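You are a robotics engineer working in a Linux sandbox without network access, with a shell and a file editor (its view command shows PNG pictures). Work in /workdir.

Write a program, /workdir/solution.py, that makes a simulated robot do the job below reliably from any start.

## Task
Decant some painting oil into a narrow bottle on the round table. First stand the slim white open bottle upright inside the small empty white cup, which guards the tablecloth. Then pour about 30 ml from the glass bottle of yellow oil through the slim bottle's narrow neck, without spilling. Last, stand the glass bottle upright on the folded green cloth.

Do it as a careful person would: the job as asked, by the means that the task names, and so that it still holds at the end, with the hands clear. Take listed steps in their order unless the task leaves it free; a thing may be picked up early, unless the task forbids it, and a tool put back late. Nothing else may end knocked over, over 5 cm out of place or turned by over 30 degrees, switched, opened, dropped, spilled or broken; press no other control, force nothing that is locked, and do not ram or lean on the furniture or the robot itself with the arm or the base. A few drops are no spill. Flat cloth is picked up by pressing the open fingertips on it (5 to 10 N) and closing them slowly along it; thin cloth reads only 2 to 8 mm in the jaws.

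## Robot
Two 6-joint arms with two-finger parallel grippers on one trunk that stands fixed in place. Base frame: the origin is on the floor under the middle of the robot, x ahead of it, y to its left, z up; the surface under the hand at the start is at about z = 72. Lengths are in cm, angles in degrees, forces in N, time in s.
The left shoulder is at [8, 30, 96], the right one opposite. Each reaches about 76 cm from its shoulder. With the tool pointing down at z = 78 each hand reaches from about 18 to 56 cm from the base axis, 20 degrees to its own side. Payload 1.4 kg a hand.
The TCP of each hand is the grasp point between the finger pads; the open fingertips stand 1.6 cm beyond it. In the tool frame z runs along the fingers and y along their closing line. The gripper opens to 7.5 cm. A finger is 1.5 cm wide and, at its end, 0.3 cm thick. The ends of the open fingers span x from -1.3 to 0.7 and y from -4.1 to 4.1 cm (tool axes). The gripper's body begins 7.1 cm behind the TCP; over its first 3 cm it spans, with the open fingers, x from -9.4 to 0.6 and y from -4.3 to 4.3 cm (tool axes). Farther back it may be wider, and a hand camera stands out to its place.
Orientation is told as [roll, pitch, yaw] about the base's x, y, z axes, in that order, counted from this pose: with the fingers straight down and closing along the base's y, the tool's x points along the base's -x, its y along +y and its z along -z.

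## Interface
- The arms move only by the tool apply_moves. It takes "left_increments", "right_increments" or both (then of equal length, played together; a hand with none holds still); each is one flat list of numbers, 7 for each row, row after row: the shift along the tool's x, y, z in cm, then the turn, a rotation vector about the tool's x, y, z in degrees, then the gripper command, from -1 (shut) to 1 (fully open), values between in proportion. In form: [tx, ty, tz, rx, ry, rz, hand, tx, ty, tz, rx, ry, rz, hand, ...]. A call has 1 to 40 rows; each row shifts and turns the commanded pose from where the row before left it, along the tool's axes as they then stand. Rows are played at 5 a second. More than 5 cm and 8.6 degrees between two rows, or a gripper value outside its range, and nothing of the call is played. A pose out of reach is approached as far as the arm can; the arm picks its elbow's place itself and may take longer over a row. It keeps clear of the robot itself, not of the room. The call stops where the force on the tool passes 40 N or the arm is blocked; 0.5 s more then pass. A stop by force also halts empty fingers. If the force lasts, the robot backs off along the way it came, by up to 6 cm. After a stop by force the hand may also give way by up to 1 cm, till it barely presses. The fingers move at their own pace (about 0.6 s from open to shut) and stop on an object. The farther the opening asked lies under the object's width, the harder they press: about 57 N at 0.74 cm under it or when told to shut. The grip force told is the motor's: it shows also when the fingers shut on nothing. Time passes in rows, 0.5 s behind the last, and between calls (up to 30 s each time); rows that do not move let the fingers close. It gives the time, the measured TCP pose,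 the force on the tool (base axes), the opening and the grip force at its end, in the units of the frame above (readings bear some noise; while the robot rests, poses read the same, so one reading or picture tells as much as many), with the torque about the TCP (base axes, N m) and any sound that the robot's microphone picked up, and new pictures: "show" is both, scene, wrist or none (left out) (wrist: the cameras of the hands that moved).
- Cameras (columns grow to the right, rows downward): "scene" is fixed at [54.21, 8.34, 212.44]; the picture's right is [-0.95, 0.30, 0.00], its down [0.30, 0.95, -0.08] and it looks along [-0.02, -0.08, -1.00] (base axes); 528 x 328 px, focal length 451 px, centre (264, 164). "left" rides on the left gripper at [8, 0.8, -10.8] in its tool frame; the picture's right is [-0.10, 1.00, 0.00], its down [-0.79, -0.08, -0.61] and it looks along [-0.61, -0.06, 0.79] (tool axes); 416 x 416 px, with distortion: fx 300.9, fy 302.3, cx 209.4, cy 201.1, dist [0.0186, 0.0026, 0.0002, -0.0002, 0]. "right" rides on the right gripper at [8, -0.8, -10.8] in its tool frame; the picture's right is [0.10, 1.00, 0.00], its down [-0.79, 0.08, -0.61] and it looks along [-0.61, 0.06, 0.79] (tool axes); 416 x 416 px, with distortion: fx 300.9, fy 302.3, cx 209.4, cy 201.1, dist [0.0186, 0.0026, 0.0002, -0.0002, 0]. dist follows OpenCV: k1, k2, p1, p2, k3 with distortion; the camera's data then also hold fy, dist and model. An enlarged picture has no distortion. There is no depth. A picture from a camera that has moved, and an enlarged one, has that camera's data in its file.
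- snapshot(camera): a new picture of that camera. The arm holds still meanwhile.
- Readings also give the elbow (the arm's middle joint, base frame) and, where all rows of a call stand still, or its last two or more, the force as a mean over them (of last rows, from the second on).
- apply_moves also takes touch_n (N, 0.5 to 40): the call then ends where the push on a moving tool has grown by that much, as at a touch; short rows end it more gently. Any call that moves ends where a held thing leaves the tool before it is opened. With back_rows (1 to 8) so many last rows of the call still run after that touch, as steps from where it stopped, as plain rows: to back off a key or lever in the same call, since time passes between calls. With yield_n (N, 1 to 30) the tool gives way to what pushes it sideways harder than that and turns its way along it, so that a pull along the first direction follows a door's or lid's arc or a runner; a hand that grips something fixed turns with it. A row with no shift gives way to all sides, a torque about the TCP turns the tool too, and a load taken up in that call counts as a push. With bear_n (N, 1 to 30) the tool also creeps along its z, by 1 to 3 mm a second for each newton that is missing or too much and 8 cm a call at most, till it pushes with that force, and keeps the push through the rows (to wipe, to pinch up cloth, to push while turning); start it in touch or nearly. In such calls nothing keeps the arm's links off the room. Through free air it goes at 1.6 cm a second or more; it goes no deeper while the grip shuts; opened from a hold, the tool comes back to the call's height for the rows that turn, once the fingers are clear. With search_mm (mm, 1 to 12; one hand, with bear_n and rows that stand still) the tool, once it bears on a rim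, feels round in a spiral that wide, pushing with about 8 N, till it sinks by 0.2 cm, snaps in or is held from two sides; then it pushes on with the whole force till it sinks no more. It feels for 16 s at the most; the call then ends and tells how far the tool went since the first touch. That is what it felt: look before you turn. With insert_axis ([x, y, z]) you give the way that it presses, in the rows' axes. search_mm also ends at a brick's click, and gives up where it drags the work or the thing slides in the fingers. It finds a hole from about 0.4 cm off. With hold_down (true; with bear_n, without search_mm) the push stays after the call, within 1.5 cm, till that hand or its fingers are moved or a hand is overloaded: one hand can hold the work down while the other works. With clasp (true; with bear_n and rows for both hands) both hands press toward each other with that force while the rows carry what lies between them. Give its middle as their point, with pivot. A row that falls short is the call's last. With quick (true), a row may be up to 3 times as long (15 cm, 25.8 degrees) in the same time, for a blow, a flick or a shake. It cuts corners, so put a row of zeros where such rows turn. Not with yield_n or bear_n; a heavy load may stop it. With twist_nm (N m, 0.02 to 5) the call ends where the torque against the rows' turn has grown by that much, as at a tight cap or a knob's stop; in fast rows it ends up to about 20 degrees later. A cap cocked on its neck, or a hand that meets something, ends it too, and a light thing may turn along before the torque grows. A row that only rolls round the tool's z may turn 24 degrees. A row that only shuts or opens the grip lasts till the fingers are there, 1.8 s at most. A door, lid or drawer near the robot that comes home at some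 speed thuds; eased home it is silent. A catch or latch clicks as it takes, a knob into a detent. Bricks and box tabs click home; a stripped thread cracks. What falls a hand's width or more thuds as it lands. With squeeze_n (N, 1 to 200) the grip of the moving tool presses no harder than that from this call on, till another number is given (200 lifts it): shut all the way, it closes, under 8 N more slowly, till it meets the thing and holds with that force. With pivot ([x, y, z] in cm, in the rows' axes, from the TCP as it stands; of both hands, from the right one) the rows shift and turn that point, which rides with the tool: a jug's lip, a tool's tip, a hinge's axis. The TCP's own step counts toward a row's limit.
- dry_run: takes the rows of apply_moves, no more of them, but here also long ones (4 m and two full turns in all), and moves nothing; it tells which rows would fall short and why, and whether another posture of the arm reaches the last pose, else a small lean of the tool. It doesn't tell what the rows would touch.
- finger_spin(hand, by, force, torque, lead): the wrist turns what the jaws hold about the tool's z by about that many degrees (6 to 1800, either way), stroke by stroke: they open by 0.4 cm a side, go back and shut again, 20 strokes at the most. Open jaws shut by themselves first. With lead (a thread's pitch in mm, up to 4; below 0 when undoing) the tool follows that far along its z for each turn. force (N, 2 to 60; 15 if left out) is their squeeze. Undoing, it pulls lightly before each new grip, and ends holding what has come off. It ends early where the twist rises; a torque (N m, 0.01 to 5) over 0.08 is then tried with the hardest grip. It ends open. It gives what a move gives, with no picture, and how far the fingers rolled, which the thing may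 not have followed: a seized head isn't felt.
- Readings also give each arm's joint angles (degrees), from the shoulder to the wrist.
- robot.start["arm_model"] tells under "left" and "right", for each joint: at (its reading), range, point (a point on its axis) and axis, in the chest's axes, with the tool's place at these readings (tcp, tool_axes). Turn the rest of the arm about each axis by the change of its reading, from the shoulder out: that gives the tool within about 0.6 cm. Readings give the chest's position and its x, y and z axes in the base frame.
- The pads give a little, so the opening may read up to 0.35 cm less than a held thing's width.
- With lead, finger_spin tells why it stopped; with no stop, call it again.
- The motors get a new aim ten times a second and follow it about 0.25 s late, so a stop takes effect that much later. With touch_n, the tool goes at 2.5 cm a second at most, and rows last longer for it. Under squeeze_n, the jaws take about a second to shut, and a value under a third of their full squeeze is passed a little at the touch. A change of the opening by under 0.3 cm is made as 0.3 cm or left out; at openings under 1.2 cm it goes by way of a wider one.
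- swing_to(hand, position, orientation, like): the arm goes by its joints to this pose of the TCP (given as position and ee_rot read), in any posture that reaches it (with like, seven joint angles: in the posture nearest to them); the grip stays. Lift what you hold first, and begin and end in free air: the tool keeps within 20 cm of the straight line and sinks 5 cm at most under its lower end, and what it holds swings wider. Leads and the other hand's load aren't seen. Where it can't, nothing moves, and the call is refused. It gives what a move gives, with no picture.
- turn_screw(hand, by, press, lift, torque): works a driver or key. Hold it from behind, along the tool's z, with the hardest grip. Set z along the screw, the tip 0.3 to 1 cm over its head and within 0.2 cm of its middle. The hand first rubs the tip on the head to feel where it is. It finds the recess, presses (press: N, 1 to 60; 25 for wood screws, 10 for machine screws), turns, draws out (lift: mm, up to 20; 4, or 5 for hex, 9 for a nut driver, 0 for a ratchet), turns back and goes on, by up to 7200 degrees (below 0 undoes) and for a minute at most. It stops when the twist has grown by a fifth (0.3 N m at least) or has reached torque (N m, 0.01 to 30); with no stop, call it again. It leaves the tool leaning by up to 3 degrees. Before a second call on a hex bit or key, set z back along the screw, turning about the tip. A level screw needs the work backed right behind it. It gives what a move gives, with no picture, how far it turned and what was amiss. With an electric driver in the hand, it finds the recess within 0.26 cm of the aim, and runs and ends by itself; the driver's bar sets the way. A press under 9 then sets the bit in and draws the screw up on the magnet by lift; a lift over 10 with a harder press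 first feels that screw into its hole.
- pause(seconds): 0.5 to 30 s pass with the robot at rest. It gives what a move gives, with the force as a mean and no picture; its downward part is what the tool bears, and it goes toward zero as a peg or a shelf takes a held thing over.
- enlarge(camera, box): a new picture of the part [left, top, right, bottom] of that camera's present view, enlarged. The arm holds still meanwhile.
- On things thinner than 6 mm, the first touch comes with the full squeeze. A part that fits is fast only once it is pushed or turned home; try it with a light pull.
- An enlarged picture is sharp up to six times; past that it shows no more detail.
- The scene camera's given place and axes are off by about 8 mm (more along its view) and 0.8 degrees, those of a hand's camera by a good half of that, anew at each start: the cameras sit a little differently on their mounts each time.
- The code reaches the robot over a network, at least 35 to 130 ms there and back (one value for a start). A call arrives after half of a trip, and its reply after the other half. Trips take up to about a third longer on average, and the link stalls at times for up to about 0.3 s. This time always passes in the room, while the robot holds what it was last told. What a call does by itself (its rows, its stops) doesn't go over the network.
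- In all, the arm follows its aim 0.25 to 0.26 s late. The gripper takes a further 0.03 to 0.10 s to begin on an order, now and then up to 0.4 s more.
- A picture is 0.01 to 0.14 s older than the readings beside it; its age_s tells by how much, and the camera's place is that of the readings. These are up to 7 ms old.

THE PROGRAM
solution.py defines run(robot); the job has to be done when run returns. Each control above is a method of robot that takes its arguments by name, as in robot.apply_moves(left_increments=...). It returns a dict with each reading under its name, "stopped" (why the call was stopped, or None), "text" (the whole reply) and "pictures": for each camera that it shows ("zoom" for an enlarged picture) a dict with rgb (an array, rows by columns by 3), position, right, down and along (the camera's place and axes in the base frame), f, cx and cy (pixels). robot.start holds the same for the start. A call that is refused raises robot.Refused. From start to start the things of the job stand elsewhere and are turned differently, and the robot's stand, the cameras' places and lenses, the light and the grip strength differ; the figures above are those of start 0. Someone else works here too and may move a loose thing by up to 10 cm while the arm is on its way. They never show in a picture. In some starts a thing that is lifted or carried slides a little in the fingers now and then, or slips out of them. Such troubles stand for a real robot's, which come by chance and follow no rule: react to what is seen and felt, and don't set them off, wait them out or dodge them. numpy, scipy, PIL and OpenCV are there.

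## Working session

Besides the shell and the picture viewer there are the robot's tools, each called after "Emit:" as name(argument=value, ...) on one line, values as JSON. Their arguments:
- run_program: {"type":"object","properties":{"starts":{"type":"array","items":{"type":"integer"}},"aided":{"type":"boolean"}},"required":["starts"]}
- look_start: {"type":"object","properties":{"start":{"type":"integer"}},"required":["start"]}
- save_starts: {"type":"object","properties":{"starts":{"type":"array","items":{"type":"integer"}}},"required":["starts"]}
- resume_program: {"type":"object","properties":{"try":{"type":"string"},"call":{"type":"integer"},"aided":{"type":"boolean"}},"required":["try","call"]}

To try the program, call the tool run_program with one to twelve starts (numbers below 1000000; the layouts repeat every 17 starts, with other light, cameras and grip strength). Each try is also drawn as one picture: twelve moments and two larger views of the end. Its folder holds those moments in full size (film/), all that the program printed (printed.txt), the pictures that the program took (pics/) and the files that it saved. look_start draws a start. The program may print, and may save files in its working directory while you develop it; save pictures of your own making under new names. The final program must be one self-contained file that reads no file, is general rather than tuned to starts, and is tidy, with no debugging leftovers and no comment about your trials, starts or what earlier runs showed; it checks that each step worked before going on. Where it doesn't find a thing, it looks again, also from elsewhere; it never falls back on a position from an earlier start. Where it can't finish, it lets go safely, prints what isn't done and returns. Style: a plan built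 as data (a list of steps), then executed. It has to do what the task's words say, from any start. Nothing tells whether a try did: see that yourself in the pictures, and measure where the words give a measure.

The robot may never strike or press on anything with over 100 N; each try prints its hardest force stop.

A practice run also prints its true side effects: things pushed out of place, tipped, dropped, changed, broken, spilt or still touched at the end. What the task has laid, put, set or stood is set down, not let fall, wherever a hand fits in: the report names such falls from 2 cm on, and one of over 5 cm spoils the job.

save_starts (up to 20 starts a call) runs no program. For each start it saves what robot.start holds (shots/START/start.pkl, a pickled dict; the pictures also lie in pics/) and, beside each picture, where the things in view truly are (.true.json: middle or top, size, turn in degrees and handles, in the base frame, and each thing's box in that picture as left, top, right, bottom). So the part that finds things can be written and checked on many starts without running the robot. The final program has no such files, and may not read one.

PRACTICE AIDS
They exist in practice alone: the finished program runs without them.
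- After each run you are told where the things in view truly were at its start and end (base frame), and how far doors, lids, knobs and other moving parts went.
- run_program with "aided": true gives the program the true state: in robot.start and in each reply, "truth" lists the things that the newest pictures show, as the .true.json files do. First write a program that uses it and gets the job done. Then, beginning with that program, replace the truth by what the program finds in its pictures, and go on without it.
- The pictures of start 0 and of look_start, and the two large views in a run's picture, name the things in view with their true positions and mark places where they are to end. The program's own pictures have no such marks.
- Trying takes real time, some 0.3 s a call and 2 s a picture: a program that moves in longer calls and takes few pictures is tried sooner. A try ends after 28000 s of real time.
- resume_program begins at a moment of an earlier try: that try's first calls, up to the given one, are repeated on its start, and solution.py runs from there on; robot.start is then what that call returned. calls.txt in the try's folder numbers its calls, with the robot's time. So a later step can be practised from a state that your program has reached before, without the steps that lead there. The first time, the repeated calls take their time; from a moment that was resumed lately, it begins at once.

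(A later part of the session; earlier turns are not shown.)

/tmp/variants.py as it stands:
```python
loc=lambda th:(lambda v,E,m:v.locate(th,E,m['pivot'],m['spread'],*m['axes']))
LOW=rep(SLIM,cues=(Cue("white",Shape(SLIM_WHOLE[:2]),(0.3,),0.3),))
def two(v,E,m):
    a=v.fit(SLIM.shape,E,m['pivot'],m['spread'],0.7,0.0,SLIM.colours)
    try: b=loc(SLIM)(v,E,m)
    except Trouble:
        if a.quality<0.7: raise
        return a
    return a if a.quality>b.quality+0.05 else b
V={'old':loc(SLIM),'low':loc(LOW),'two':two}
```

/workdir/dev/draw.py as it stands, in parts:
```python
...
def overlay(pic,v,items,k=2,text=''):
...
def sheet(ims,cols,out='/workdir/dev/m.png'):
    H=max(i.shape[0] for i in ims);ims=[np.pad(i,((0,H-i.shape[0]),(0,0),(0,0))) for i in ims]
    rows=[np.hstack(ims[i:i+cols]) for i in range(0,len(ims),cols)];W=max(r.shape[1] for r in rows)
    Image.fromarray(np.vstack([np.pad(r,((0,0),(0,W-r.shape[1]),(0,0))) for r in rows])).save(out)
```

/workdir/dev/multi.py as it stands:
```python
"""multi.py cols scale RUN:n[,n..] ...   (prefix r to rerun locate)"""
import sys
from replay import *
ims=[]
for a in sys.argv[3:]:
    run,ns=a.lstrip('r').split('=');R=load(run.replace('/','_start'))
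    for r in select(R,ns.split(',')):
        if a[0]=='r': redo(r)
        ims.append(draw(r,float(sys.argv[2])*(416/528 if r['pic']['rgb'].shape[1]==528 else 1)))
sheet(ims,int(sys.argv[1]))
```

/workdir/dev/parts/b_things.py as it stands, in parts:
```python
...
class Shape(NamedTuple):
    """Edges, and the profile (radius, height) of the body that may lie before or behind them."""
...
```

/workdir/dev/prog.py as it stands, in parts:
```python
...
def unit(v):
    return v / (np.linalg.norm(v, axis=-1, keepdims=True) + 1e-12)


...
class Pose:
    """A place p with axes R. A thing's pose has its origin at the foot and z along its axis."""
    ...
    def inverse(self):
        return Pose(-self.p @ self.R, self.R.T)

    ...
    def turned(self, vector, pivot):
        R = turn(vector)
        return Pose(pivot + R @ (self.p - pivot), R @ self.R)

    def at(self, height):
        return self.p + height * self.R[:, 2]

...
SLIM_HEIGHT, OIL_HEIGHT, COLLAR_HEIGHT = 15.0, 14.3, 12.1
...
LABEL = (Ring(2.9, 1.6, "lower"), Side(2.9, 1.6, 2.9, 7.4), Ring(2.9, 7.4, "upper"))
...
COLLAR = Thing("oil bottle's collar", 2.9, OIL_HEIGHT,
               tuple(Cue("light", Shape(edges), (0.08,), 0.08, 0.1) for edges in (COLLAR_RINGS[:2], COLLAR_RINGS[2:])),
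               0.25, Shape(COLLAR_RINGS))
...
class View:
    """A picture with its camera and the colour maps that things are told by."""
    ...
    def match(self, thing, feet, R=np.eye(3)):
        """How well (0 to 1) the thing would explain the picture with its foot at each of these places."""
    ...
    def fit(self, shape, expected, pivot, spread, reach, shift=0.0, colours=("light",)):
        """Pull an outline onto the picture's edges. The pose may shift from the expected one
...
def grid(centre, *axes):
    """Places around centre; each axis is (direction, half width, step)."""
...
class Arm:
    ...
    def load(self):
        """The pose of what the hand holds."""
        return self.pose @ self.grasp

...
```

```bash
cd /workdir/dev; python brief.py 041 | cut -c1-230; grep -v GAP ../runs/041_start169/trace.txt | sed -n '/^4[4-9] /,/^9[0-9] /p' | cut -c1-200 | head -80
```

```text
===== 041_start156 170 t299 175 5 52 grips 2.92@10.2 5.71@7.2 5.62@7.0
   78 t176 SLID oil bottle [ 0.16  0.08 -0.16] 180.00
   156 t270 CLOTH changed 0 green 208 true [  0.4  -1.  -15.9]
   165 t282 CLOTH changed 0 green 182 true [ 0.3 -1.2 -8.2]
   q FINGERS 0.97@0/0.95 SLIM 0.89@8/0.55 SHADED 0.82@10/0.83 CUP 0.89@85/0.76 RIM 0.83@24/0.73 NECK 0.84@36/0.61 OIL 0.82@40/0.42 LABELLED 0.83@53/0.79 COLLAR 0.82@138/0.49 MOUTH 1.00@89/0.70 BAND 0.73@145/0.29 KNOWN_MOUTH 0.77@1
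   rest j4 max 3.3 norm max 3.7 mean 2.8
   V 51:167 56:167 62:166 67:167 72:169 74:168 76:166 76:166 78:168 80:168 81:165 82:161 82:156 83:152 84:148 84:141 84:136 74:139 76:138 78:138 80:137 maxhead 0.55
   gap [0.01 0.12 1.47] min [-0.18 -0.11  1.19] max [0.13 0.33 1.73] true-own [ 0.14  0.14  0.1  -0.51] first [ 1.45 -0.1   4.68]
===== 041_start167 153 t227 175 5 52 grips 2.93@10.4 5.74@7.0
   139 t198 CLOTH changed 0 green 208 true [ -0.1  -0.3 -15.1]
   148 t211 CLOTH changed 0 green 187 true [-0.3 -0.2 -8.2]
   q FINGERS 0.99@0/0.93 SLIM 0.93@6/0.61 SHADED 0.84@10/0.87 CUP 0.87@17/0.79 RIM 0.81@22/0.92 NECK 0.95@36/0.78 OIL 0.83@44/0.50 COLLAR 0.66@101/0.45 MOUTH 0.89@59/1.00 BAND 0.72@87/0.45 KNOWN_MOUTH 0.74@128/0.18
   rest j4 max 4.3 norm max 4.5 mean 3.4
   V 51:160 56:159 62:159 67:158 72:161 74:159 76:160 77:161 80:159 80:160 82:154 82:155 82:151 84:147 84:141 84:139 84:136 84:136 85:133 85:131 84:130 75:131 78:131 79:130 80:129 maxhead 0.57
   gap [0.02 0.11 1.49] min [-0.29 -0.08  1.21] max [0.32 0.37 1.89] true-own [ 0.16  0.13  0.14 -0.63] first [0.63 0.05 4.08]
===== 041_start169 144 t405 150 10 64 150 10 64 grips 2.92@10.1 5.71@7.3
   26 t62 MOVED mixing cup [64.5 14.3 75.5] -> [62.2 12.7 75.5] tilt 0
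   66 t147 ## setback: the oil bottle's collar is not clear to see
   85 t214 ## setback: the oil bottle's collar is not clear to see
   96 t265 MOVED linseed oil bottle [48.4  4.6 79.5] -> [50.1 -1.  74.9] tilt 90
   103 t284 ## setback: the oil bottle is not where it was expected
   112 t314 ## setback: the oil bottle is not to be seen
   120 t337 ## setback: the oil bottle is not to be seen
   128 t359 ## setback: the oil bottle is not to be seen
   136 t382 ## setback: the oil bottle is not to be seen
   144 t405 ## setback: the oil bottle is not to be seen
   144 t405 ## not done: find the things; see that it stands upright; pick up the oil bottle; pour 30 ml into the slim bottle; stand the oil bottle on the cloth; take the ha
   q FINGERS 0.99@0/0.97 SLIM 0.83@6/0.61 SHADED 0.92@10/0.85 CUP 0.86@73/0.79 RIM 0.97@28/1.00 NECK 0.84@73/0.74 OIL 0.33@103/0.01 COLLAR 0.00@83/0.11
   rest j4 max 4.4 norm max 4.7 mean 3.2
===== 041_start172 245 t430 175 5 52 grips 2.92@10.5 2.88@10.3 5.68@7.3 5.68@7.3 5.68@7.0 5.72@7.2
   14 t31 SLID slim bottle [0.01 0.   1.8 ] 1.62
   42 t82 SLID slim bottle [-0.06 -0.15 -1.97] 1.81
   79 t158 SLID oil bottle [-0.01 -0.2   2.32] 0.34
   106 t211 SLID oil bottle [ 0.14  0.19 -2.39] 0.11
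   108 t213 SLID oil bottle [-0.16 -0.14  2.58] 3.28
   133 t263 SLID oil bottle [ 0.08  0.08 -2.89] 3.10
   134 t266    TEXT stopped in row 11 (right hand): the held thing left the tool; the commanded pose is now the measured one
   134 t266 ## setback: the oil bottle slipped out
   230 t400 CLOTH changed 0 green 186 true [  0.2  -0.8 -14.3]
   231 t400 SLID oil bottle [-0.01  0.02  0.86] 0.55
   240 t413 CLOTH changed 0 green 171 true [ 0.1 -0.6 -8.2]
   q FINGERS 0.97@0/0.90 SLIM 0.88@8/0.69 SHADED 0.88@10/0.84 CUP 0.89@140/0.76 RIM 1.00@52/1.00 NECK 0.81@140/0.51 OIL 0.82@129/0.48 COLLAR 0.77@206/0.43 MOUTH 0.87@163/0.59 BAND 0.87@213/0.72 KNOWN_MOUTH 0.75@175/0.52
   rest j4 max 4.9 norm max 5.2 mean 3.4
   V 51:188 57:189 62:192 67:192 70:191 70:191 73:190 76:190 76:191 77:189 78:185 80:178 80:175 80:170 80:167 80:167 81:162 71:164 74:163 75:163 76:161 maxhead 0.50
   gap [0.   0.27 1.46] min [-0.21  0.08  1.33] max [0.18 0.52 1.63] true-own [0.11 0.29 0.09 0.11] first [ 1.62 -0.28  4.37]
===== 041_start173 176 t292 175 5 52 grips 2.92@10.3 5.74@6.7 5.62@7.3
   79 t175 SLID oil bottle [-0.18  0.02  0.56] 180.00
   162 t264 CLOTH changed 0 green 187 true [  0.5  -1.5 -15.7]
   171 t276 CLOTH changed 0 green 176 true [ 0.1 -1.6 -8.2]
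   q FINGERS 0.96@0/0.96 SLIM 0.68@4/0.52 SHADED 0.92@10/0.87 CUP 0.88@86/0.78 RIM 0.85@22/0.74 NECK 0.84@36/0.64 OIL 0.83@71/0.40 LABELLED 0.83@51/0.79 COLLAR 0.86@130/0.50 MOUTH 0.94@90/0.67 BAND 0.87@146/0.64 KNOWN_MOUTH 0.75@1
   rest j4 max 4.5 norm max 4.7 mean 3.3
   V 50:205 56:206 62:205 66:204 69:204 69:205 70:205 73:204 75:203 76:199 76:198 76:194 77:193 78:189 78:184 80:179 79:179 79:177 80:174 70:178 72:175 74:176 74:176 maxhead 0.52
   gap [-0.11  0.14  1.5 ] min [-0.23  0.06  1.17] max [0.09 0.23 1.92] true-own [ 0.07  0.12  0.1  -0.83] first [ 1.32 -0.03  4.18]
===== 041_start178 156 t240 170 10 52 grips 2.94@10.4 5.74@7.1
   141 t211 CLOTH changed 0 green 189 true [  0.   -1.5 -15.1]
   151 t224 CLOTH changed 0 green 183 true [-0.2 -1.5 -8.2]
   q FINGERS 1.00@0/0.95 SLIM 0.80@8/0.28 SHADED 0.87@12/0.46 CUP 0.90@39/0.80 RIM 0.77@25/0.70 NECK 0.88@39/0.72 OIL 0.84@45/0.46 COLLAR 0.87@96/0.45 MOUTH 0.94@62/1.00 BAND 0.83@100/0.68 KNOWN_MOUTH 0.75@84/0.47
   rest j4 max 4.3 norm max 4.5 mean 3.5
   V 51:185 56:184 62:188 67:187 70:186 72:186 74:185 76:187 76:185 78:185 79:179 80:174 81:172 81:166 80:164 81:161 80:160 81:161 81:157 81:158 82:156 72:160 74:158 76:156 76:159 maxhead 0.58
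   gap [ 0.05 -0.14  1.55] min [-0.11 -0.3   1.17] max [0.2  0.14 2.36] true-own [ 0.18 -0.14  0.19 -0.58] first [0.31 0.17 3.18]
===== 041_start179 157 t242 150 5 64 grips 2.92@10.3 5.75@6.9
   144 t215 CLOTH changed 0 green 170 true [  0.3  -1.3 -15. ]
   152 t225 CLOTH changed 0 green 162 true [ 0.1 -1.3 -8.2]
   q FINGERS 0.99@0/0.89 SLIM 0.87@6/0.63 SHADED 0.87@10/0.85 CUP 0.88@34/0.81 RIM 1.00@23/1.00 NECK 0.91@34/0.69 OIL 0.81@42/0.51 COLLAR 0.83@86/0.48 MOUTH 0.88@58/0.87 BAND 0.68@133/0.25 KNOWN_MOUTH 0.72@74/0.53
   rest j4 max 5.0 norm max 5.3 mean 4.0
   V 64:202 67:205 69:203 70:203 73:204 75:198 75:198 76:196 77:193 77:191 78:187 79:181 78:180 78:180 79:176 79:173 69:176 72:178 74:177 75:178 78:175 78:176 79:173 70:178 72:176 73:175 75:176 maxhead 0.43
   gap [-0.11  0.16  1.46] min [-0.26  0.01  1.07] max [-0.02  0.25  1.81] true-own [ 0.09  0.12  0.13 -0.32] first [0.21 0.07 3.86]
===== 041_start190 191 t323 170 10 52 grips 2.93@10.1 5.72@7.1 5.70@7.2 5.64@7.1
   55 t121    TEXT stopped in row 9 (right hand): the held thing left the tool; the commanded pose is now the measured one
   55 t121 ## setback: the oil bottle slipped out
   100 t213 SLID oil bottle [ 0.05  0.05 -0.12] 180.00
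   177 t296 CLOTH changed 0 green 187 true [  0.3  -1.6 -14.6]
   178 t296 SLID oil bottle [-0.03  0.07  1.02] 1.36
   186 t308 CLOTH changed 0 green 169 true [ 0.3 -1.6 -8.2]
   q FINGERS 0.94@0/0.98 SLIM 0.92@6/0.56 SHADED 0.90@10/0.86 CUP 0.92@107/0.78 RIM 0.87@22/0.73 NECK 0.78@37/0.61 OIL 0.75@46/0.46 LABELLED 0.78@52/0.79 COLLAR 0.75@142/0.47 MOUTH 0.89@111/1.00 BAND 0.75@167/0.47 KNOWN_MOUTH 0.73
   rest j4 max 4.5 norm max 4.8 mean 3.3
   V 51:192 56:193 61:194 66:194 70:195 71:194 72:193 75:192 77:192 77:190 78:185 78:185 79:180 80:175 81:169 80:166 81:163 71:167 73:162 75:162 76:164 maxhead 0.51
   gap [-0.16  0.28  1.55] min [-0.32  0.12  1.14] max [0.07 0.44 1.76] true-own [ 0.    0.26  0.16 -0.58] first [1.11 0.45 4.58]
44 t94   see OIL sc 0.42 q 0.78 (0.56 0.78) d [0.96 1.01 0.09] lean [ 1.8 -0.2  0. ] true-place [-0.04 -1.12 -0.09]
45 t104 r 27 at [50.7 -2.5 86.1] err [-0.12  0.09  0.21] dq [ 0.2 -0.6  0.5 -0.2 -0.2  0.1] sl 16 op 7.50
46 t104   see OIL sc 0.61 q 0.82 (0.82 0.82) d [-0.33 -1.42  0.91] lean [ 4.2 -0.5  0. ] true-place [ 0.29  0.31 -1.  ]
47 t106 r 3 at [49.8 -0.5 83.3] err [ 0.18 -0.09 -0.14] dq [-0.1  0.3 -0.4  0.1 -0.4  0.1] sl 21 op 7.50
48 t106   see OIL sc 0.61 q 0.79 (0.79 0.79) d [0.01 0.06 0.14] lean [ 0.3 -0.2 -0. ] true-place [ 0.28  0.25 -1.14]
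49 t109 r 5 at [48.6  3.2 80.2] err [-0.08 -0.01  0.01] dq [-0.   0.2 -0.2  0.3  0.4 -0.3] sl 14 op 7.50
50 t109   see OIL sc 0.52 q 0.95 (0.95 0.95) d [0.15 0.09 0.06] lean [-0.1  0.   0. ] true-place [ 0.13  0.16 -1.2 ]
51 t110 r 1 at [49.   3.4 80.5] err [0.1  0.07 0.24] dq [-0.   0.  -0.4  0.2  0.3 -0.3] sl 14 op 7.50
52 t112 GRIP 5.71 [-0.03  0.05  7.33] bend [ 2.32 -2.79  0.59]
53 t115 r 9 at [48.9  3.2 87.3] err [ 0.04 -0.11 -0.01] dq [-0.2  0.1  0.2 -0.2  0.4  0.2] sl 14 op 5.71 T [49.   3.5 85.8] 1
54 t115   inhand true-own [-0.2   0.09 -1.31] tilt 1 own 0
54 t115   see COLLAR sc 0.95 q 0.98 d [-0.17 -0.01 -0.05]
54 t115 ## pour 30 ml into the slim bottle
55 t115 watch 0.72 0.44 cup [62.3 12.3]e[-0.3  0.3] gree [ 53.9 -17.2]e[0.7 0.5]
56 t122 l 23 at [58.9 25.9 85.9] err [ 0.05  0.12 -0.23] dq [ 0.1  0.3 -0.2 -0.1  0.3  0.1] sl 18 op 7.48
57 t122   see CUP sc 0.85 q 0.90 (0.90 0.90 0.90) d [-0.54  0.91  0.52] lean [ 3.2 -2.4  0. ] true-place [ 0.23 -0.61 -0.52]
58 t125 l 7 at [59.6 27.  86.5] err [-0.01 -0.11 -0.18] dq [-0.1  0.1  0.2 -0.4 -0.2 -0.4] sl 13 op 7.48
59 t125   see CUP sc 0.82 q 0.87 (0.87 0.87 0.87) d [ 0.02 -0.08  0.27] lean [1.3 0.  0. ] true-place [ 0.21 -0.53 -0.79]
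59 t125 STANCE 150 10 64 watch [-5.4  26.74 -1.09]
63 t144 r 67 at [67.5  9.3 90.3] err [-0.14 -0.16 -1.03] dq [ 0.1  0.4  0.3  0.8 -0.5  0.3] sl 12 op 5.61 T [70.4  8.9 87.4] 49
64 t144   inhand true-own [-1.4  -1.07 -3.49] tilt 49 own 63
64 t144   see COLLAR sc 0.15 q 0.00 d [0. 0. 0.]
65 t147 r 3 at [66.8  9.8 89.7] err [-0.17 -0.08 -0.38] dq [ 0.1 -0.2  0.5  0.5 -0.4  0. ] sl 12 op 5.61 T [69.8  9.3 86.8] 49
66 t147   inhand true-own [-1.34 -1.01 -3.6 ] tilt 49 own 64
66 t147   see COLLAR sc 0.18 q 0.00 d [0. 0. 0.]
66 t147 ## setback: the oil bottle's collar is not clear to see
66 t147 ## free the hands after a setback
67 t150 l 5 at [59.1 29.2 92. ] err [ 0.06 -0.15  0.35] dq [-0.2 -0.2 -0.5  0.2  0.2 -0.4] sl 7 op 7.48
68 t156 l 26 at [30.9 32.9 98.9] err [-0.11 -0.05 -0.1 ] dq [ 0.1  0.   0.2  0.  -0.3  0.1] sl 10 op 7.48
71 t176 r 77 at [ 36.9 -20.9  91.2] err [-0.13  0.13 -0.21] dq [ 0.2  0.1  0.3 -0.1 -0.2  0.3] sl 18 op 5.59 T [ 37.  -19.6  87.1] 36
71 t176 ## see that it stands upright
72 t180 l 16 at [49.1 17.1 89.5] err [ 0.24  0.14 -0.04] dq [ 0.2  0.3 -0.4 -0.1  0.2  0.2] sl 35 op 7.48
73 t180   see CUP sc 0.80 q 0.86 (0.09 0.86 0.86 0.86) d [-0.02 -1.    0.09] lean [-3.1 -1.  -0. ] true-place [ 0.23  0.47 -0.88]
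73 t180   see NECK sc 0.77 q 0.84 (0.88 0.84 0.88 0.88 0.88) d [-0.08 -0.26  0.14] lean [-0.2  0.  -0. ] 
73 t180 ## pour 30 ml into the slim bottle
74 t186 l 16 at [30.8 32.9 98.7] err [-0.2  -0.12 -0.27] dq [-0.1 -0.1  0.8 -0.3 -0.2  0. ] sl 10 op 7.48
75 t186 watch 0.73 0.86 cup [61.8 12.1]e[0.2 0.5] gree [ 53.3 -17.3]e[1.3 0.6]
76 t192 l 23 at [59.9 26.  86.6] err [0.2  0.04 0.26] dq [-0.1 -0.3 -0.1 -0.4  0.3 -0.3] sl 14 op 7.48
77 t192   see CUP sc 0.81 q 0.89 (0.89 0.89 0.89) d [0.03 0.9  0.6 ] lean [-0.7 -0.2  0. ] true-place [ 0.2  -0.43 -0.6 ]
78 t195 l 3 at [59.6 26.8 87.1] err [-0.06 -0.1   0.12] dq [-0.1 -0.2 -0.   0.2  0.2 -0.1] sl 13 op 7.48
79 t195   see CUP sc 0.82 q 0.88 (0.88 0.88 0.88) d [-0.    0.04  0.23] lean [ 0.9  0.2 -0. ] true-place [ 0.2  -0.47 -0.83]
79 t195 STANCE 150 10 64 watch [-5.39 26.64 -0.58]
82 t211 r 59 at [67.7  9.2 91.2] err [-0.03 -0.13 -0.18] dq [-0.1 -0.1 -0.1  0.8  0.2  0.1] sl 12 op 5.56 T [70.8  8.7 88.2] 50
83 t211   inhand true-own [-1.34 -1.05 -3.73] tilt 50 own 64
83 t211   see COLLAR sc 0.11 q 0.00 d [0. 0. 0.]
84 t214 r 3 at [66.8  9.6 89.7] err [-0.2  -0.17 -0.36] dq [-0.1 -0.4  0.6  0.9  0.1 -0. ] sl 12 op 5.56 T [69.9  9.1 86.7] 50
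85 t214   inhand true-own [-1.38 -1.07 -3.69] tilt 50 own 63
85 t214   see COLLAR sc 0.18 q 0.00 d [0. 0. 0.]
85 t214 ## setback: the oil bottle's collar is not clear to see
85 t214 ## free the hands after a setback
86 t218 l 5 at [59.2 29.  92.1] err [ 0.04 -0.1   0.14] dq [-0.1 -0.6  0.8 -0.7  0.  -0.3] sl 6 op 7.48
87 t224 l 26 at [30.8 32.9 99. ] err [-0.16 -0.06  0.03] dq [-0.   0.1 -0.1  0.5 -0.2  0.1] sl 10 op 7.48
90 t244 r 77 at [ 37.  -20.8  91.2] err [-0.03  0.17 -0.19] dq [ 0.3  0.4  0.1 -0.2 -0.   0.7] sl 18 op 5.46 T [ 37.2 -19.7  86.9] 32
```

View /workdir/runs/041_start169/film.png

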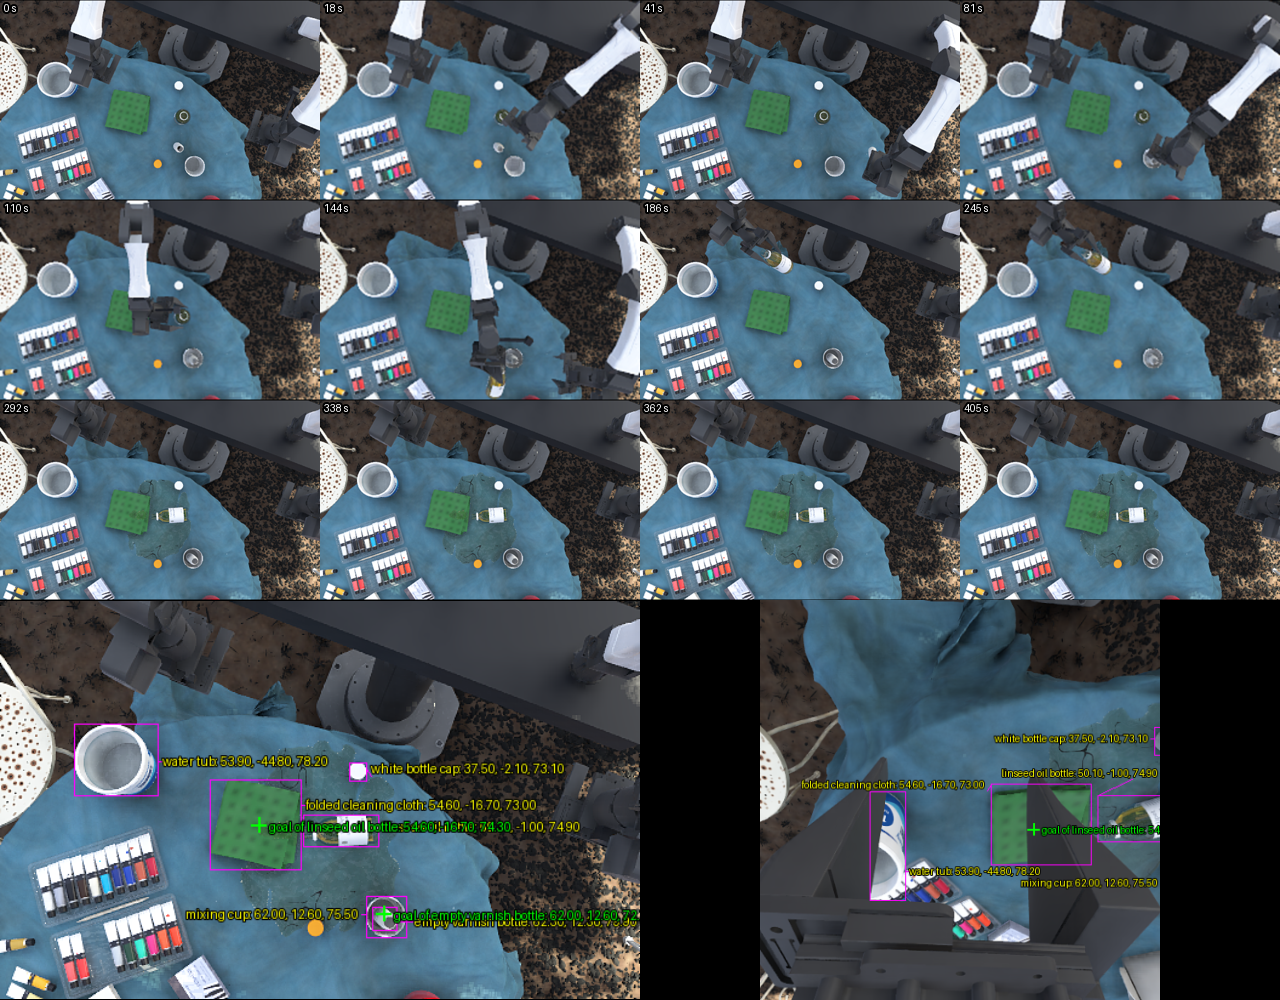

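```bash
cd /workdir/dev; sed -n '/^53 /,/^66 /p' ../runs/041_start169/trace.txt | grep -E "GAP|r [0-9]+ at" | cut -c1-220; sed -n '/^8[6-9] /,/^97 /p' ../runs/041_start169/trace.txt | grep -v GAP | cut -c1-200; sed -n 55,70p ../runs/041_start169/calls.txt | cut -c1-200; python multi.py 4 1 041/169=54,64,66,83 041/172=79,106,108,133
```

```text
53 t115   GAP 2.3 cm 1.2 lead 2.5 q [ 0.2 -0.6 -0.3 -0.5  1.8 -0.1] sag [ 0.  -1.1 -0.6 -0.7  2.7  0. ] trim [ 0.   0.3 -0.4] [ 0.   0.3 -0.2] F [-7.6, -1.5, -1.6]
53 t115 r 9 at [48.9  3.2 87.3] err [ 0.04 -0.11 -0.01] dq [-0.2  0.1  0.2 -0.2  0.4  0.2] sl 14 op 5.71 T [49.   3.5 85.8] 1
61 t133   GAP 2.8 cm 1.4 lead 2.3 q [-0.  -0.6 -0.8 -0.   2.3 -0.2] sag [ 0.  -1.  -0.6 -0.5  2.7  0. ] trim [-0.   0.2 -0.3] [ 0.   0.2 -0.1] F [-2.0, -0.7, -2.2]
62 t138   GAP 5.4 cm 3.3 lead 3.6 q [-0.  -1.1 -1.  -3.2  0.6  0.1] sag [ 0.  -1.4 -1.  -3.4  0.8  0.4] trim [-0.   0.2 -0.3] [ 0.   0.2 -0.1] F [-2.4, -0.9, -2.1]
63 t144   GAP 6.3 cm 3.9 lead 4.8 q [-0.  -1.1 -0.9 -4.2  0.4  0.2] sag [ 0.  -1.6 -1.1 -4.3  0.2  0.5] trim [-0.   0.2 -0.3] [ 0.   0.2 -0.1] F [-9.6, -5.9, -2.1]
63 t144 r 67 at [67.5  9.3 90.3] err [-0.14 -0.16 -1.03] dq [ 0.1  0.4  0.3  0.8 -0.5  0.3] sl 12 op 5.61 T [70.4  8.9 87.4] 49
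65 t147   GAP 6.1 cm 3.7 lead 5.3 q [-0.1 -0.7 -1.2 -4.2  0.5  0.3] sag [ 0.  -1.6 -1.1 -4.3  0.1  0.5] trim [-0.1  0.1 -0.8] [-0.2 -0.  -0.4] F [-4.4, -3.2, -0.3]
65 t147 r 3 at [66.8  9.8 89.7] err [-0.17 -0.08 -0.38] dq [ 0.1 -0.2  0.5  0.5 -0.4  0. ] sl 12 op 5.61 T [69.8  9.3 86.8] 49
86 t218 l 5 at [59.2 29.  92.1] err [ 0.04 -0.1   0.14] dq [-0.1 -0.6  0.8 -0.7  0.  -0.3] sl 6 op 7.48
87 t224 l 26 at [30.8 32.9 99. ] err [-0.16 -0.06  0.03] dq [-0.   0.1 -0.1  0.5 -0.2  0.1] sl 10 op 7.48
90 t244 r 77 at [ 37.  -20.8  91.2] err [-0.03  0.17 -0.19] dq [ 0.3  0.4  0.1 -0.2 -0.   0.7] sl 18 op 5.46 T [ 37.2 -19.7  86.9] 32
90 t244 ## set a bottle down to take it anew
92 t259 r 51 at [48.9  3.2 86.7] err [-0.01 -0.13  0.15] dq [-0.1 -0.2 -0.1  0.5  0.  -0.4] sl 14 op 5.46 T [48.5  4.3 82. ] 31
93 t260 r 4 at [48.8  3.4 84.2] err [-0.15  0.05  0.39] dq [ 0.1 -0.9  1.  -0.6  0.1  0.3] sl 14 op 5.46 T [48.3  4.5 79.5] 30
94 t262 r 2 at [48.9  3.6 84.2] err [-0.05  0.19  0.78] dq [ 0.1 -0.5 -0.1  0.2  1.1  0.1] sl 14 op 5.46 T [48.4  4.6 79.5] 29
95 t263 r 3 at [48.9  3.5 84.2] err [-0.03  0.1  -0.04] dq [ 0.   0.4 -0.1 -0.4  0.7 -0.1] sl 14 op 5.46 T [48.4  4.6 79.5] 30
96 t265 MOVED linseed oil bottle [48.4  4.6 79.5] -> [50.1 -1.  74.9] tilt 90
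97 t268 r 9 at [49.5  1.2 93.6] err [-0.02  0.02 -0.54] dq [ 0.1  0.2  0.5 -0.5 -0.5  0.2] sl 17 op 7.46
55 115.6 s snapshot
56 121.9 s apply_moves
57 122.0 s snapshot
58 125.1 s apply_moves
59 125.2 s snapshot
60 126.0 s snapshot
61 132.9 s apply_moves
62 138.4 s apply_moves
63 144.0 s apply_moves
64 144.0 s snapshot
65 146.7 s apply_moves
66 146.8 s snapshot
67 149.8 s apply_moves
68 156.0 s apply_moves
69 163.8 s apply_moves
70 170.1 s apply_moves
```

View /workdir/dev/m.png

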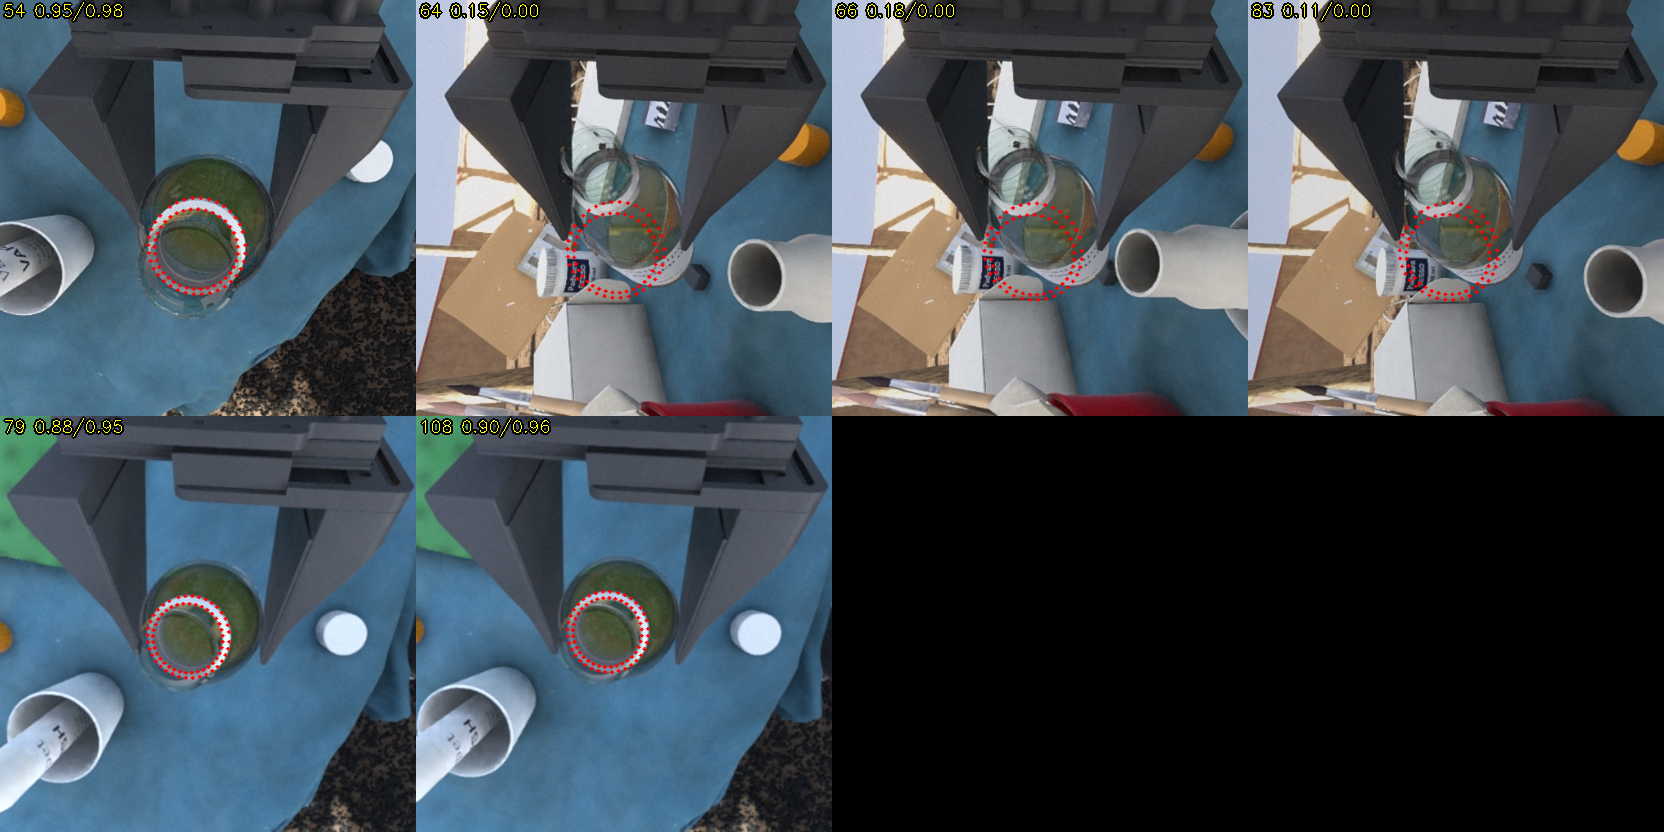

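```bash
cd /workdir/dev; cat t_mkcol.py; echo ----; cat t_track.py; ls -la /tmp/*.pkl; cat draw.py | head -30; nproc
```

```text
import glob,pickle,os,sys
from prog import *
A=np.array([[0.10,1.0,0],[-0.79,0.08,-0.61],[-0.61,0.06,0.79]]);u,_,vt=np.linalg.svd(A);A=u@vt
for f in sorted(glob.glob('/workdir/runs/0[3-9]*/trace.pkl')+glob.glob('/workdir/runs/028*/trace.pkl')):
    name=f.split('/')[-2].replace('_start','_');out=[]
    if os.path.exists(f'/tmp/col/{name}.pkl'): continue
    for r in pickle.load(open(f,'rb')):
        ms=[m for m in r['marks'] if m.get('thing')=='COLLAR']
        if not ms: continue
        p=r['pic'];axes=np.array([p['right'],p['down'],p['along']])@r['corr'][1].T
        out.append(dict(n=r['n'],pic=p,corr=r['corr'],tool=(ms[0]['pivot'],axes.T@A),load=ms[0]['expected'],seen=ms[-1]['seen'],q=ms[-1]['q'],
          mouth=[m['seen'] for m in r['marks'] if m.get('thing') in('MOUTH','NECK')],truth={k[:5]:v for k,v in r['truth'].items()}))
    if out: pickle.dump(out,open(f'/tmp/col/{name}.pkl','wb'));print(name,len(out),end='; ')
----
"""Replay the collar tracking on recorded pictures with variants."""
import glob,pickle,sys
from draw import *
import prog
np.set_printoptions(suppress=True,precision=2,linewidth=220)
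class FakeArm:
    hold_at=Arm.hold_at
    @property
    def load(s): return s.pose@s.grasp
def make(stage1,thing=COLLAR,dead=0.12):
    def track(arm,view):
        load=arm.load;x,y,z=load.R.T
        for spread,axes in (stage1(x,y,z),((1,1,1,5),((x,2,0.15),(y,1,0.15),(z,3,0.3)))):
            with suppress(Trouble):
                seen,_,quality=view.locate(thing,load,arm.pose.p,spread,*axes)
                slide=np.linalg.norm(seen.at(COLLAR_HEIGHT)-load.at(COLLAR_HEIGHT))
                if slide<0.3 or quality>0.7:
                    if slide>dead: arm.hold_at(seen)
                    return
        raise Trouble('x')
    return track
exec(open('/tmp/variants.py').read())
res={k:[] for k in V}
for f in sorted(sum((glob.glob(f'/tmp/col/{a}.pkl') for a in sys.argv[1].split(',')),[])):
    R=pickle.load(open(f,'rb'))
    if len(R)<10: continue
    arms={k:FakeArm() for k in V};rows={k:[] for k in V};fails={k:0 for k in V}
    for i,r in enumerate(R):
        v=View(r['pic'],Pose(*r['corr']));T=Pose(*r['tool']);t=r['truth'].get('linse')
        for k,fn in V.items():
            a=arms[k];a.pose=T
            if i==0 or (Pose(*r['load']).tilt<10 and i<4): a.grasp=T.inverse()@Pose(*r['load'])
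            try: fn(a,v)
            except Trouble: fails[k]+=1
            if t and a.load.tilt>45:
                rows[k].append([r['n'],*(a.load.inverse()@np.array(t['centre'])),a.load.tilt-t['tilt'],*(T.inverse()@a.load.at(14.3))])
    for k in V:
        x=np.array(rows[k])
        if not len(x): continue
        sd=[*x[:,1:5].std(0),np.abs(np.diff(x[:,5:8],axis=0)).max(),x[-4:,4].mean()-x[3:8,4].mean()];res[k].append(sd)
        if len(sys.argv)>2: print(f[9:-4],k,np.array(sd),'fails',fails[k])
        elif fails[k]: print(f[9:-4],k,'fails',fails[k])
        if len(sys.argv)>2 and sys.argv[2]=='v': print(x[:,:5].T)
for k in V:
    x=np.array(res[k]);print(k,'rms',np.sqrt((x**2).mean(0)),'max',np.abs(x).max(0))
-rw-r--r-- 1 agent agent 103153845 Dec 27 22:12 /tmp/first.pkl
-rw-r--r-- 1 agent agent 109222135 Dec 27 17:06 /tmp/gset.pkl
-rw-r--r-- 1 agent agent  96204990 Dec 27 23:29 /tmp/held.pkl
-rw-r--r-- 1 agent agent  86391400 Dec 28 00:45 /tmp/near.pkl
-rw-r--r-- 1 agent agent 260164164 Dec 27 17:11 /tmp/strips.pkl
-rw-r--r-- 1 agent agent   1561931 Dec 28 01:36 /tmp/trace.pkl
from prog import *
from PIL import Image
from scipy.spatial.transform import Rotation as Rot
def tool_pose(r,h): return Pose(r[h+'_position'],Rot.from_euler('xyz',r[h+'_ee_rot'],degrees=True).as_matrix()@np.diag([-1.,1,-1]))
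def overlay(pic,v,items,k=2,text=''):
    im=cv2.resize(np.ascontiguousarray(pic['rgb']),None,fx=k,fy=k,interpolation=cv2.INTER_CUBIC)
    for shape,pose,col in items:
        if isinstance(shape,np.ndarray): P=pose@shape
        else:
            P,N,L=(a[0] for a in shape.outline((pose.inverse()@v.eye)[None]));P=pose@P[L>0]
        for u in (v.project(P)+0.5)*k-0.5:
            if np.abs(u).max()<5000: cv2.circle(im,tuple(int(x) for x in np.round(u*4)),5,col,-1,cv2.LINE_AA,2)
    if im.shape[0]==im.shape[1]: im=np.ascontiguousarray(im[::-1,::-1])
    cv2.putText(im,text,(3,16),0,0.55,(0,0,0),3);cv2.putText(im,text,(3,16),0,0.55,(255,255,0),1)
    return im
def sheet(ims,cols,out='/workdir/dev/m.png'):
    H=max(i.shape[0] for i in ims);ims=[np.pad(i,((0,H-i.shape[0]),(0,0),(0,0))) for i in ims]
    rows=[np.hstack(ims[i:i+cols]) for i in range(0,len(ims),cols)];W=max(r.shape[1] for r in rows)
    Image.fromarray(np.vstack([np.pad(r,((0,0),(0,W-r.shape[1]),(0,0))) for r in rows])).save(out)
2
```

```bash
cd /workdir/dev; PYTHONPATH=.:$PYTHONPATH python t_mkcol.py; echo; cat > t_wide.py <<'E'
import glob,pickle,sys,time
from draw import *
np.set_printoptions(suppress=True,precision=2,linewidth=220)
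R=pickle.load(open('/tmp/col/041_169.pkl','rb'));ims=[]
for r in R[1:]:
    v=View(r['pic'],Pose(*r['corr']));T=Pose(*r['tool']);load=Pose(*r['load']);x,y,z=load.R.T;h=(load.inverse()@T.p)[2];pads=load.at(h)
    t0=time.time();feet=grid(load.at(-1.4),(x,2.4,0.1),(y,1.0,0.1),(z,2.6,0.2));sc=v.match(COLLAR,feet,load.R);k=sc.argmax()
    print(r['n'],'fixed %.2f'%sc[k],(feet[k]-load.p)@load.R,'%.1fs'%(time.time()-t0),len(feet))
    best=[]
    for a in range(-45,46,15):
        t0=time.time();P=load.turned(a*y,pads);px,py,pz=P.R.T
        feet=grid(P.at(-1.2),(px,0.7,0.1),(py,1.0,0.1),(pz,2.2,0.2));sc=v.match(COLLAR,feet,P.R);k=sc.argmax()
        print('    ',a,'%.2f'%sc[k],(feet[k]-P.p)@P.R,'%.1fs'%(time.time()-t0));best.append((sc[k],Pose(feet[k],P.R)))
    B=max(best,key=lambda b:b[0])[1]
    for lean in (0.1,10):
        f=v.fit(COLLAR.shape,B,B.at(COLLAR_HEIGHT),(0.2,0.2,0.2,lean),0.12);c=f.seen.at(COLLAR_HEIGHT)
        print('   fit q %.2f'%f.quality,'collar-pads',(c-pads)@load.R,'axis',f.seen.R[:,2]@load.R,'true axis',unit(c-np.array(r['truth']['linse']['centre']))@load.R,np.linalg.norm(c-np.array(r['truth']['linse']['centre'])))
        ims.append(overlay(r['pic'],v,[(COLLAR.shape,f.seen,(255,0,0)),(Shape(LABEL),f.seen,(0,255,0))],1,str(r['n'])))
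sheet(ims,4)
E
PYTHONPATH=.:$PYTHONPATH python t_wide.py
```

```text
040_166 24; 040_167 40; 040_168 21; 040_169 23; 040_170 23; 040_171 23; 040_172 27; 040_174 25; 040_175 24; 040_176 27; 040_177 20; 041_156 23; 041_167 28; 041_169 5; 041_172 25; 041_173 25; 041_178 27; 041_179 29; 041_190 23; 
64 fixed 0.22 [ 1.9  1.  -3.8] 1.5s 27783
     -45 0.28 [0.3 0.2 0.2] 0.2s
     -30 0.08 [ 0.2  0.7 -1. ] 0.2s
     -15 0.07 [-0.1  0.4  0.2] 0.2s
     0 0.10 [-0.4  0.5 -1.6] 0.2s
     15 0.14 [-0.3 -0.5  0.8] 0.3s
     30 0.24 [ 0.6  0.9 -1.8] 0.3s
     45 0.25 [ 0.1  0.9 -2.4] 0.3s
   fit q 0.17 collar-pads [-3.25  0.21  3.68] axis [-0.71 -0.    0.71] true axis [-0.24  0.16  0.96] 7.7380148167592635
   fit q 0.17 collar-pads [-3.25  0.19  3.68] axis [-0.7  -0.03  0.71] true axis [-0.24  0.16  0.96] 7.728566268532882
66 fixed 0.19 [ 2.2  1.  -2.8] 1.3s 27783
     -45 0.08 [-0.6 -1.  -1.8] 0.3s
     -30 0.06 [ 0.2  0.9 -3.4] 0.2s
     -15 0.09 [ 0.6  0.5 -1.6] 0.2s
     0 0.10 [ 0.5 -0.9 -0.2] 0.3s
     15 0.15 [-0.2 -0.5  0.6] 0.3s
     30 0.25 [ 0.7  1.  -2. ] 0.3s
     45 0.25 [ 0.3  1.  -2.6] 0.2s
   fit q 0.58 collar-pads [1.71 1.01 1.23] axis [0.71 0.   0.71] true axis [0.49 0.32 0.81] 6.237693779549178
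   fit q 0.72 collar-pads [1.77 0.96 1.22] axis [0.6  0.14 0.79] true axis [0.5  0.32 0.81] 6.242684489840937
83 fixed 0.25 [ 1.9  1.  -3.8] 1.2s 27783
     -45 0.23 [0.3 0.4 0.2] 0.2s
     -30 0.09 [-0.3  0.6 -1.4] 0.2s
     -15 0.07 [ 0.2  0.  -2.6] 0.2s
     0 0.09 [ 0.3 -1.  -0.8] 0.2s
     15 0.13 [-0.2 -0.5  0.6] 0.2s
     30 0.29 [ 0.7  0.9 -2. ] 0.2s
     45 0.26 [ 0.3  0.9 -2.8] 0.2s
   fit q 0.58 collar-pads [1.9  0.95 2.  ] axis [0.5  0.   0.87] true axis [0.46 0.28 0.84] 7.064361929327886
   fit q 0.56 collar-pads [1.9  0.95 1.98] axis [ 0.52 -0.05  0.85] true axis [0.46 0.28 0.84] 7.053208494430384
85 fixed 0.25 [ 2.   0.9 -3.4] 1.0s 27783
     -45 0.17 [0.3 1.  0.2] 0.2s
     -30 0.06 [-0.2  1.  -1.6] 0.1s
     -15 0.09 [ 0.5  0.5 -1.6] 0.2s
     0 0.11 [ 0.3 -1.  -0.8] 0.2s
     15 0.17 [-0.2 -0.5  0.8] 0.3s
     30 0.23 [ 0.7  0.9 -2. ] 0.2s
     45 0.26 [ 0.3  0.9 -2.8] 0.2s
   fit q 0.65 collar-pads [1.57 0.95 1.07] axis [0.71 0.   0.71] true axis [0.48 0.33 0.81] 6.142365163514607
   fit q 0.65 collar-pads [1.57 0.94 1.1 ] axis [0.72 0.02 0.69] true axis [0.48 0.33 0.81] 6.160986713902931
```

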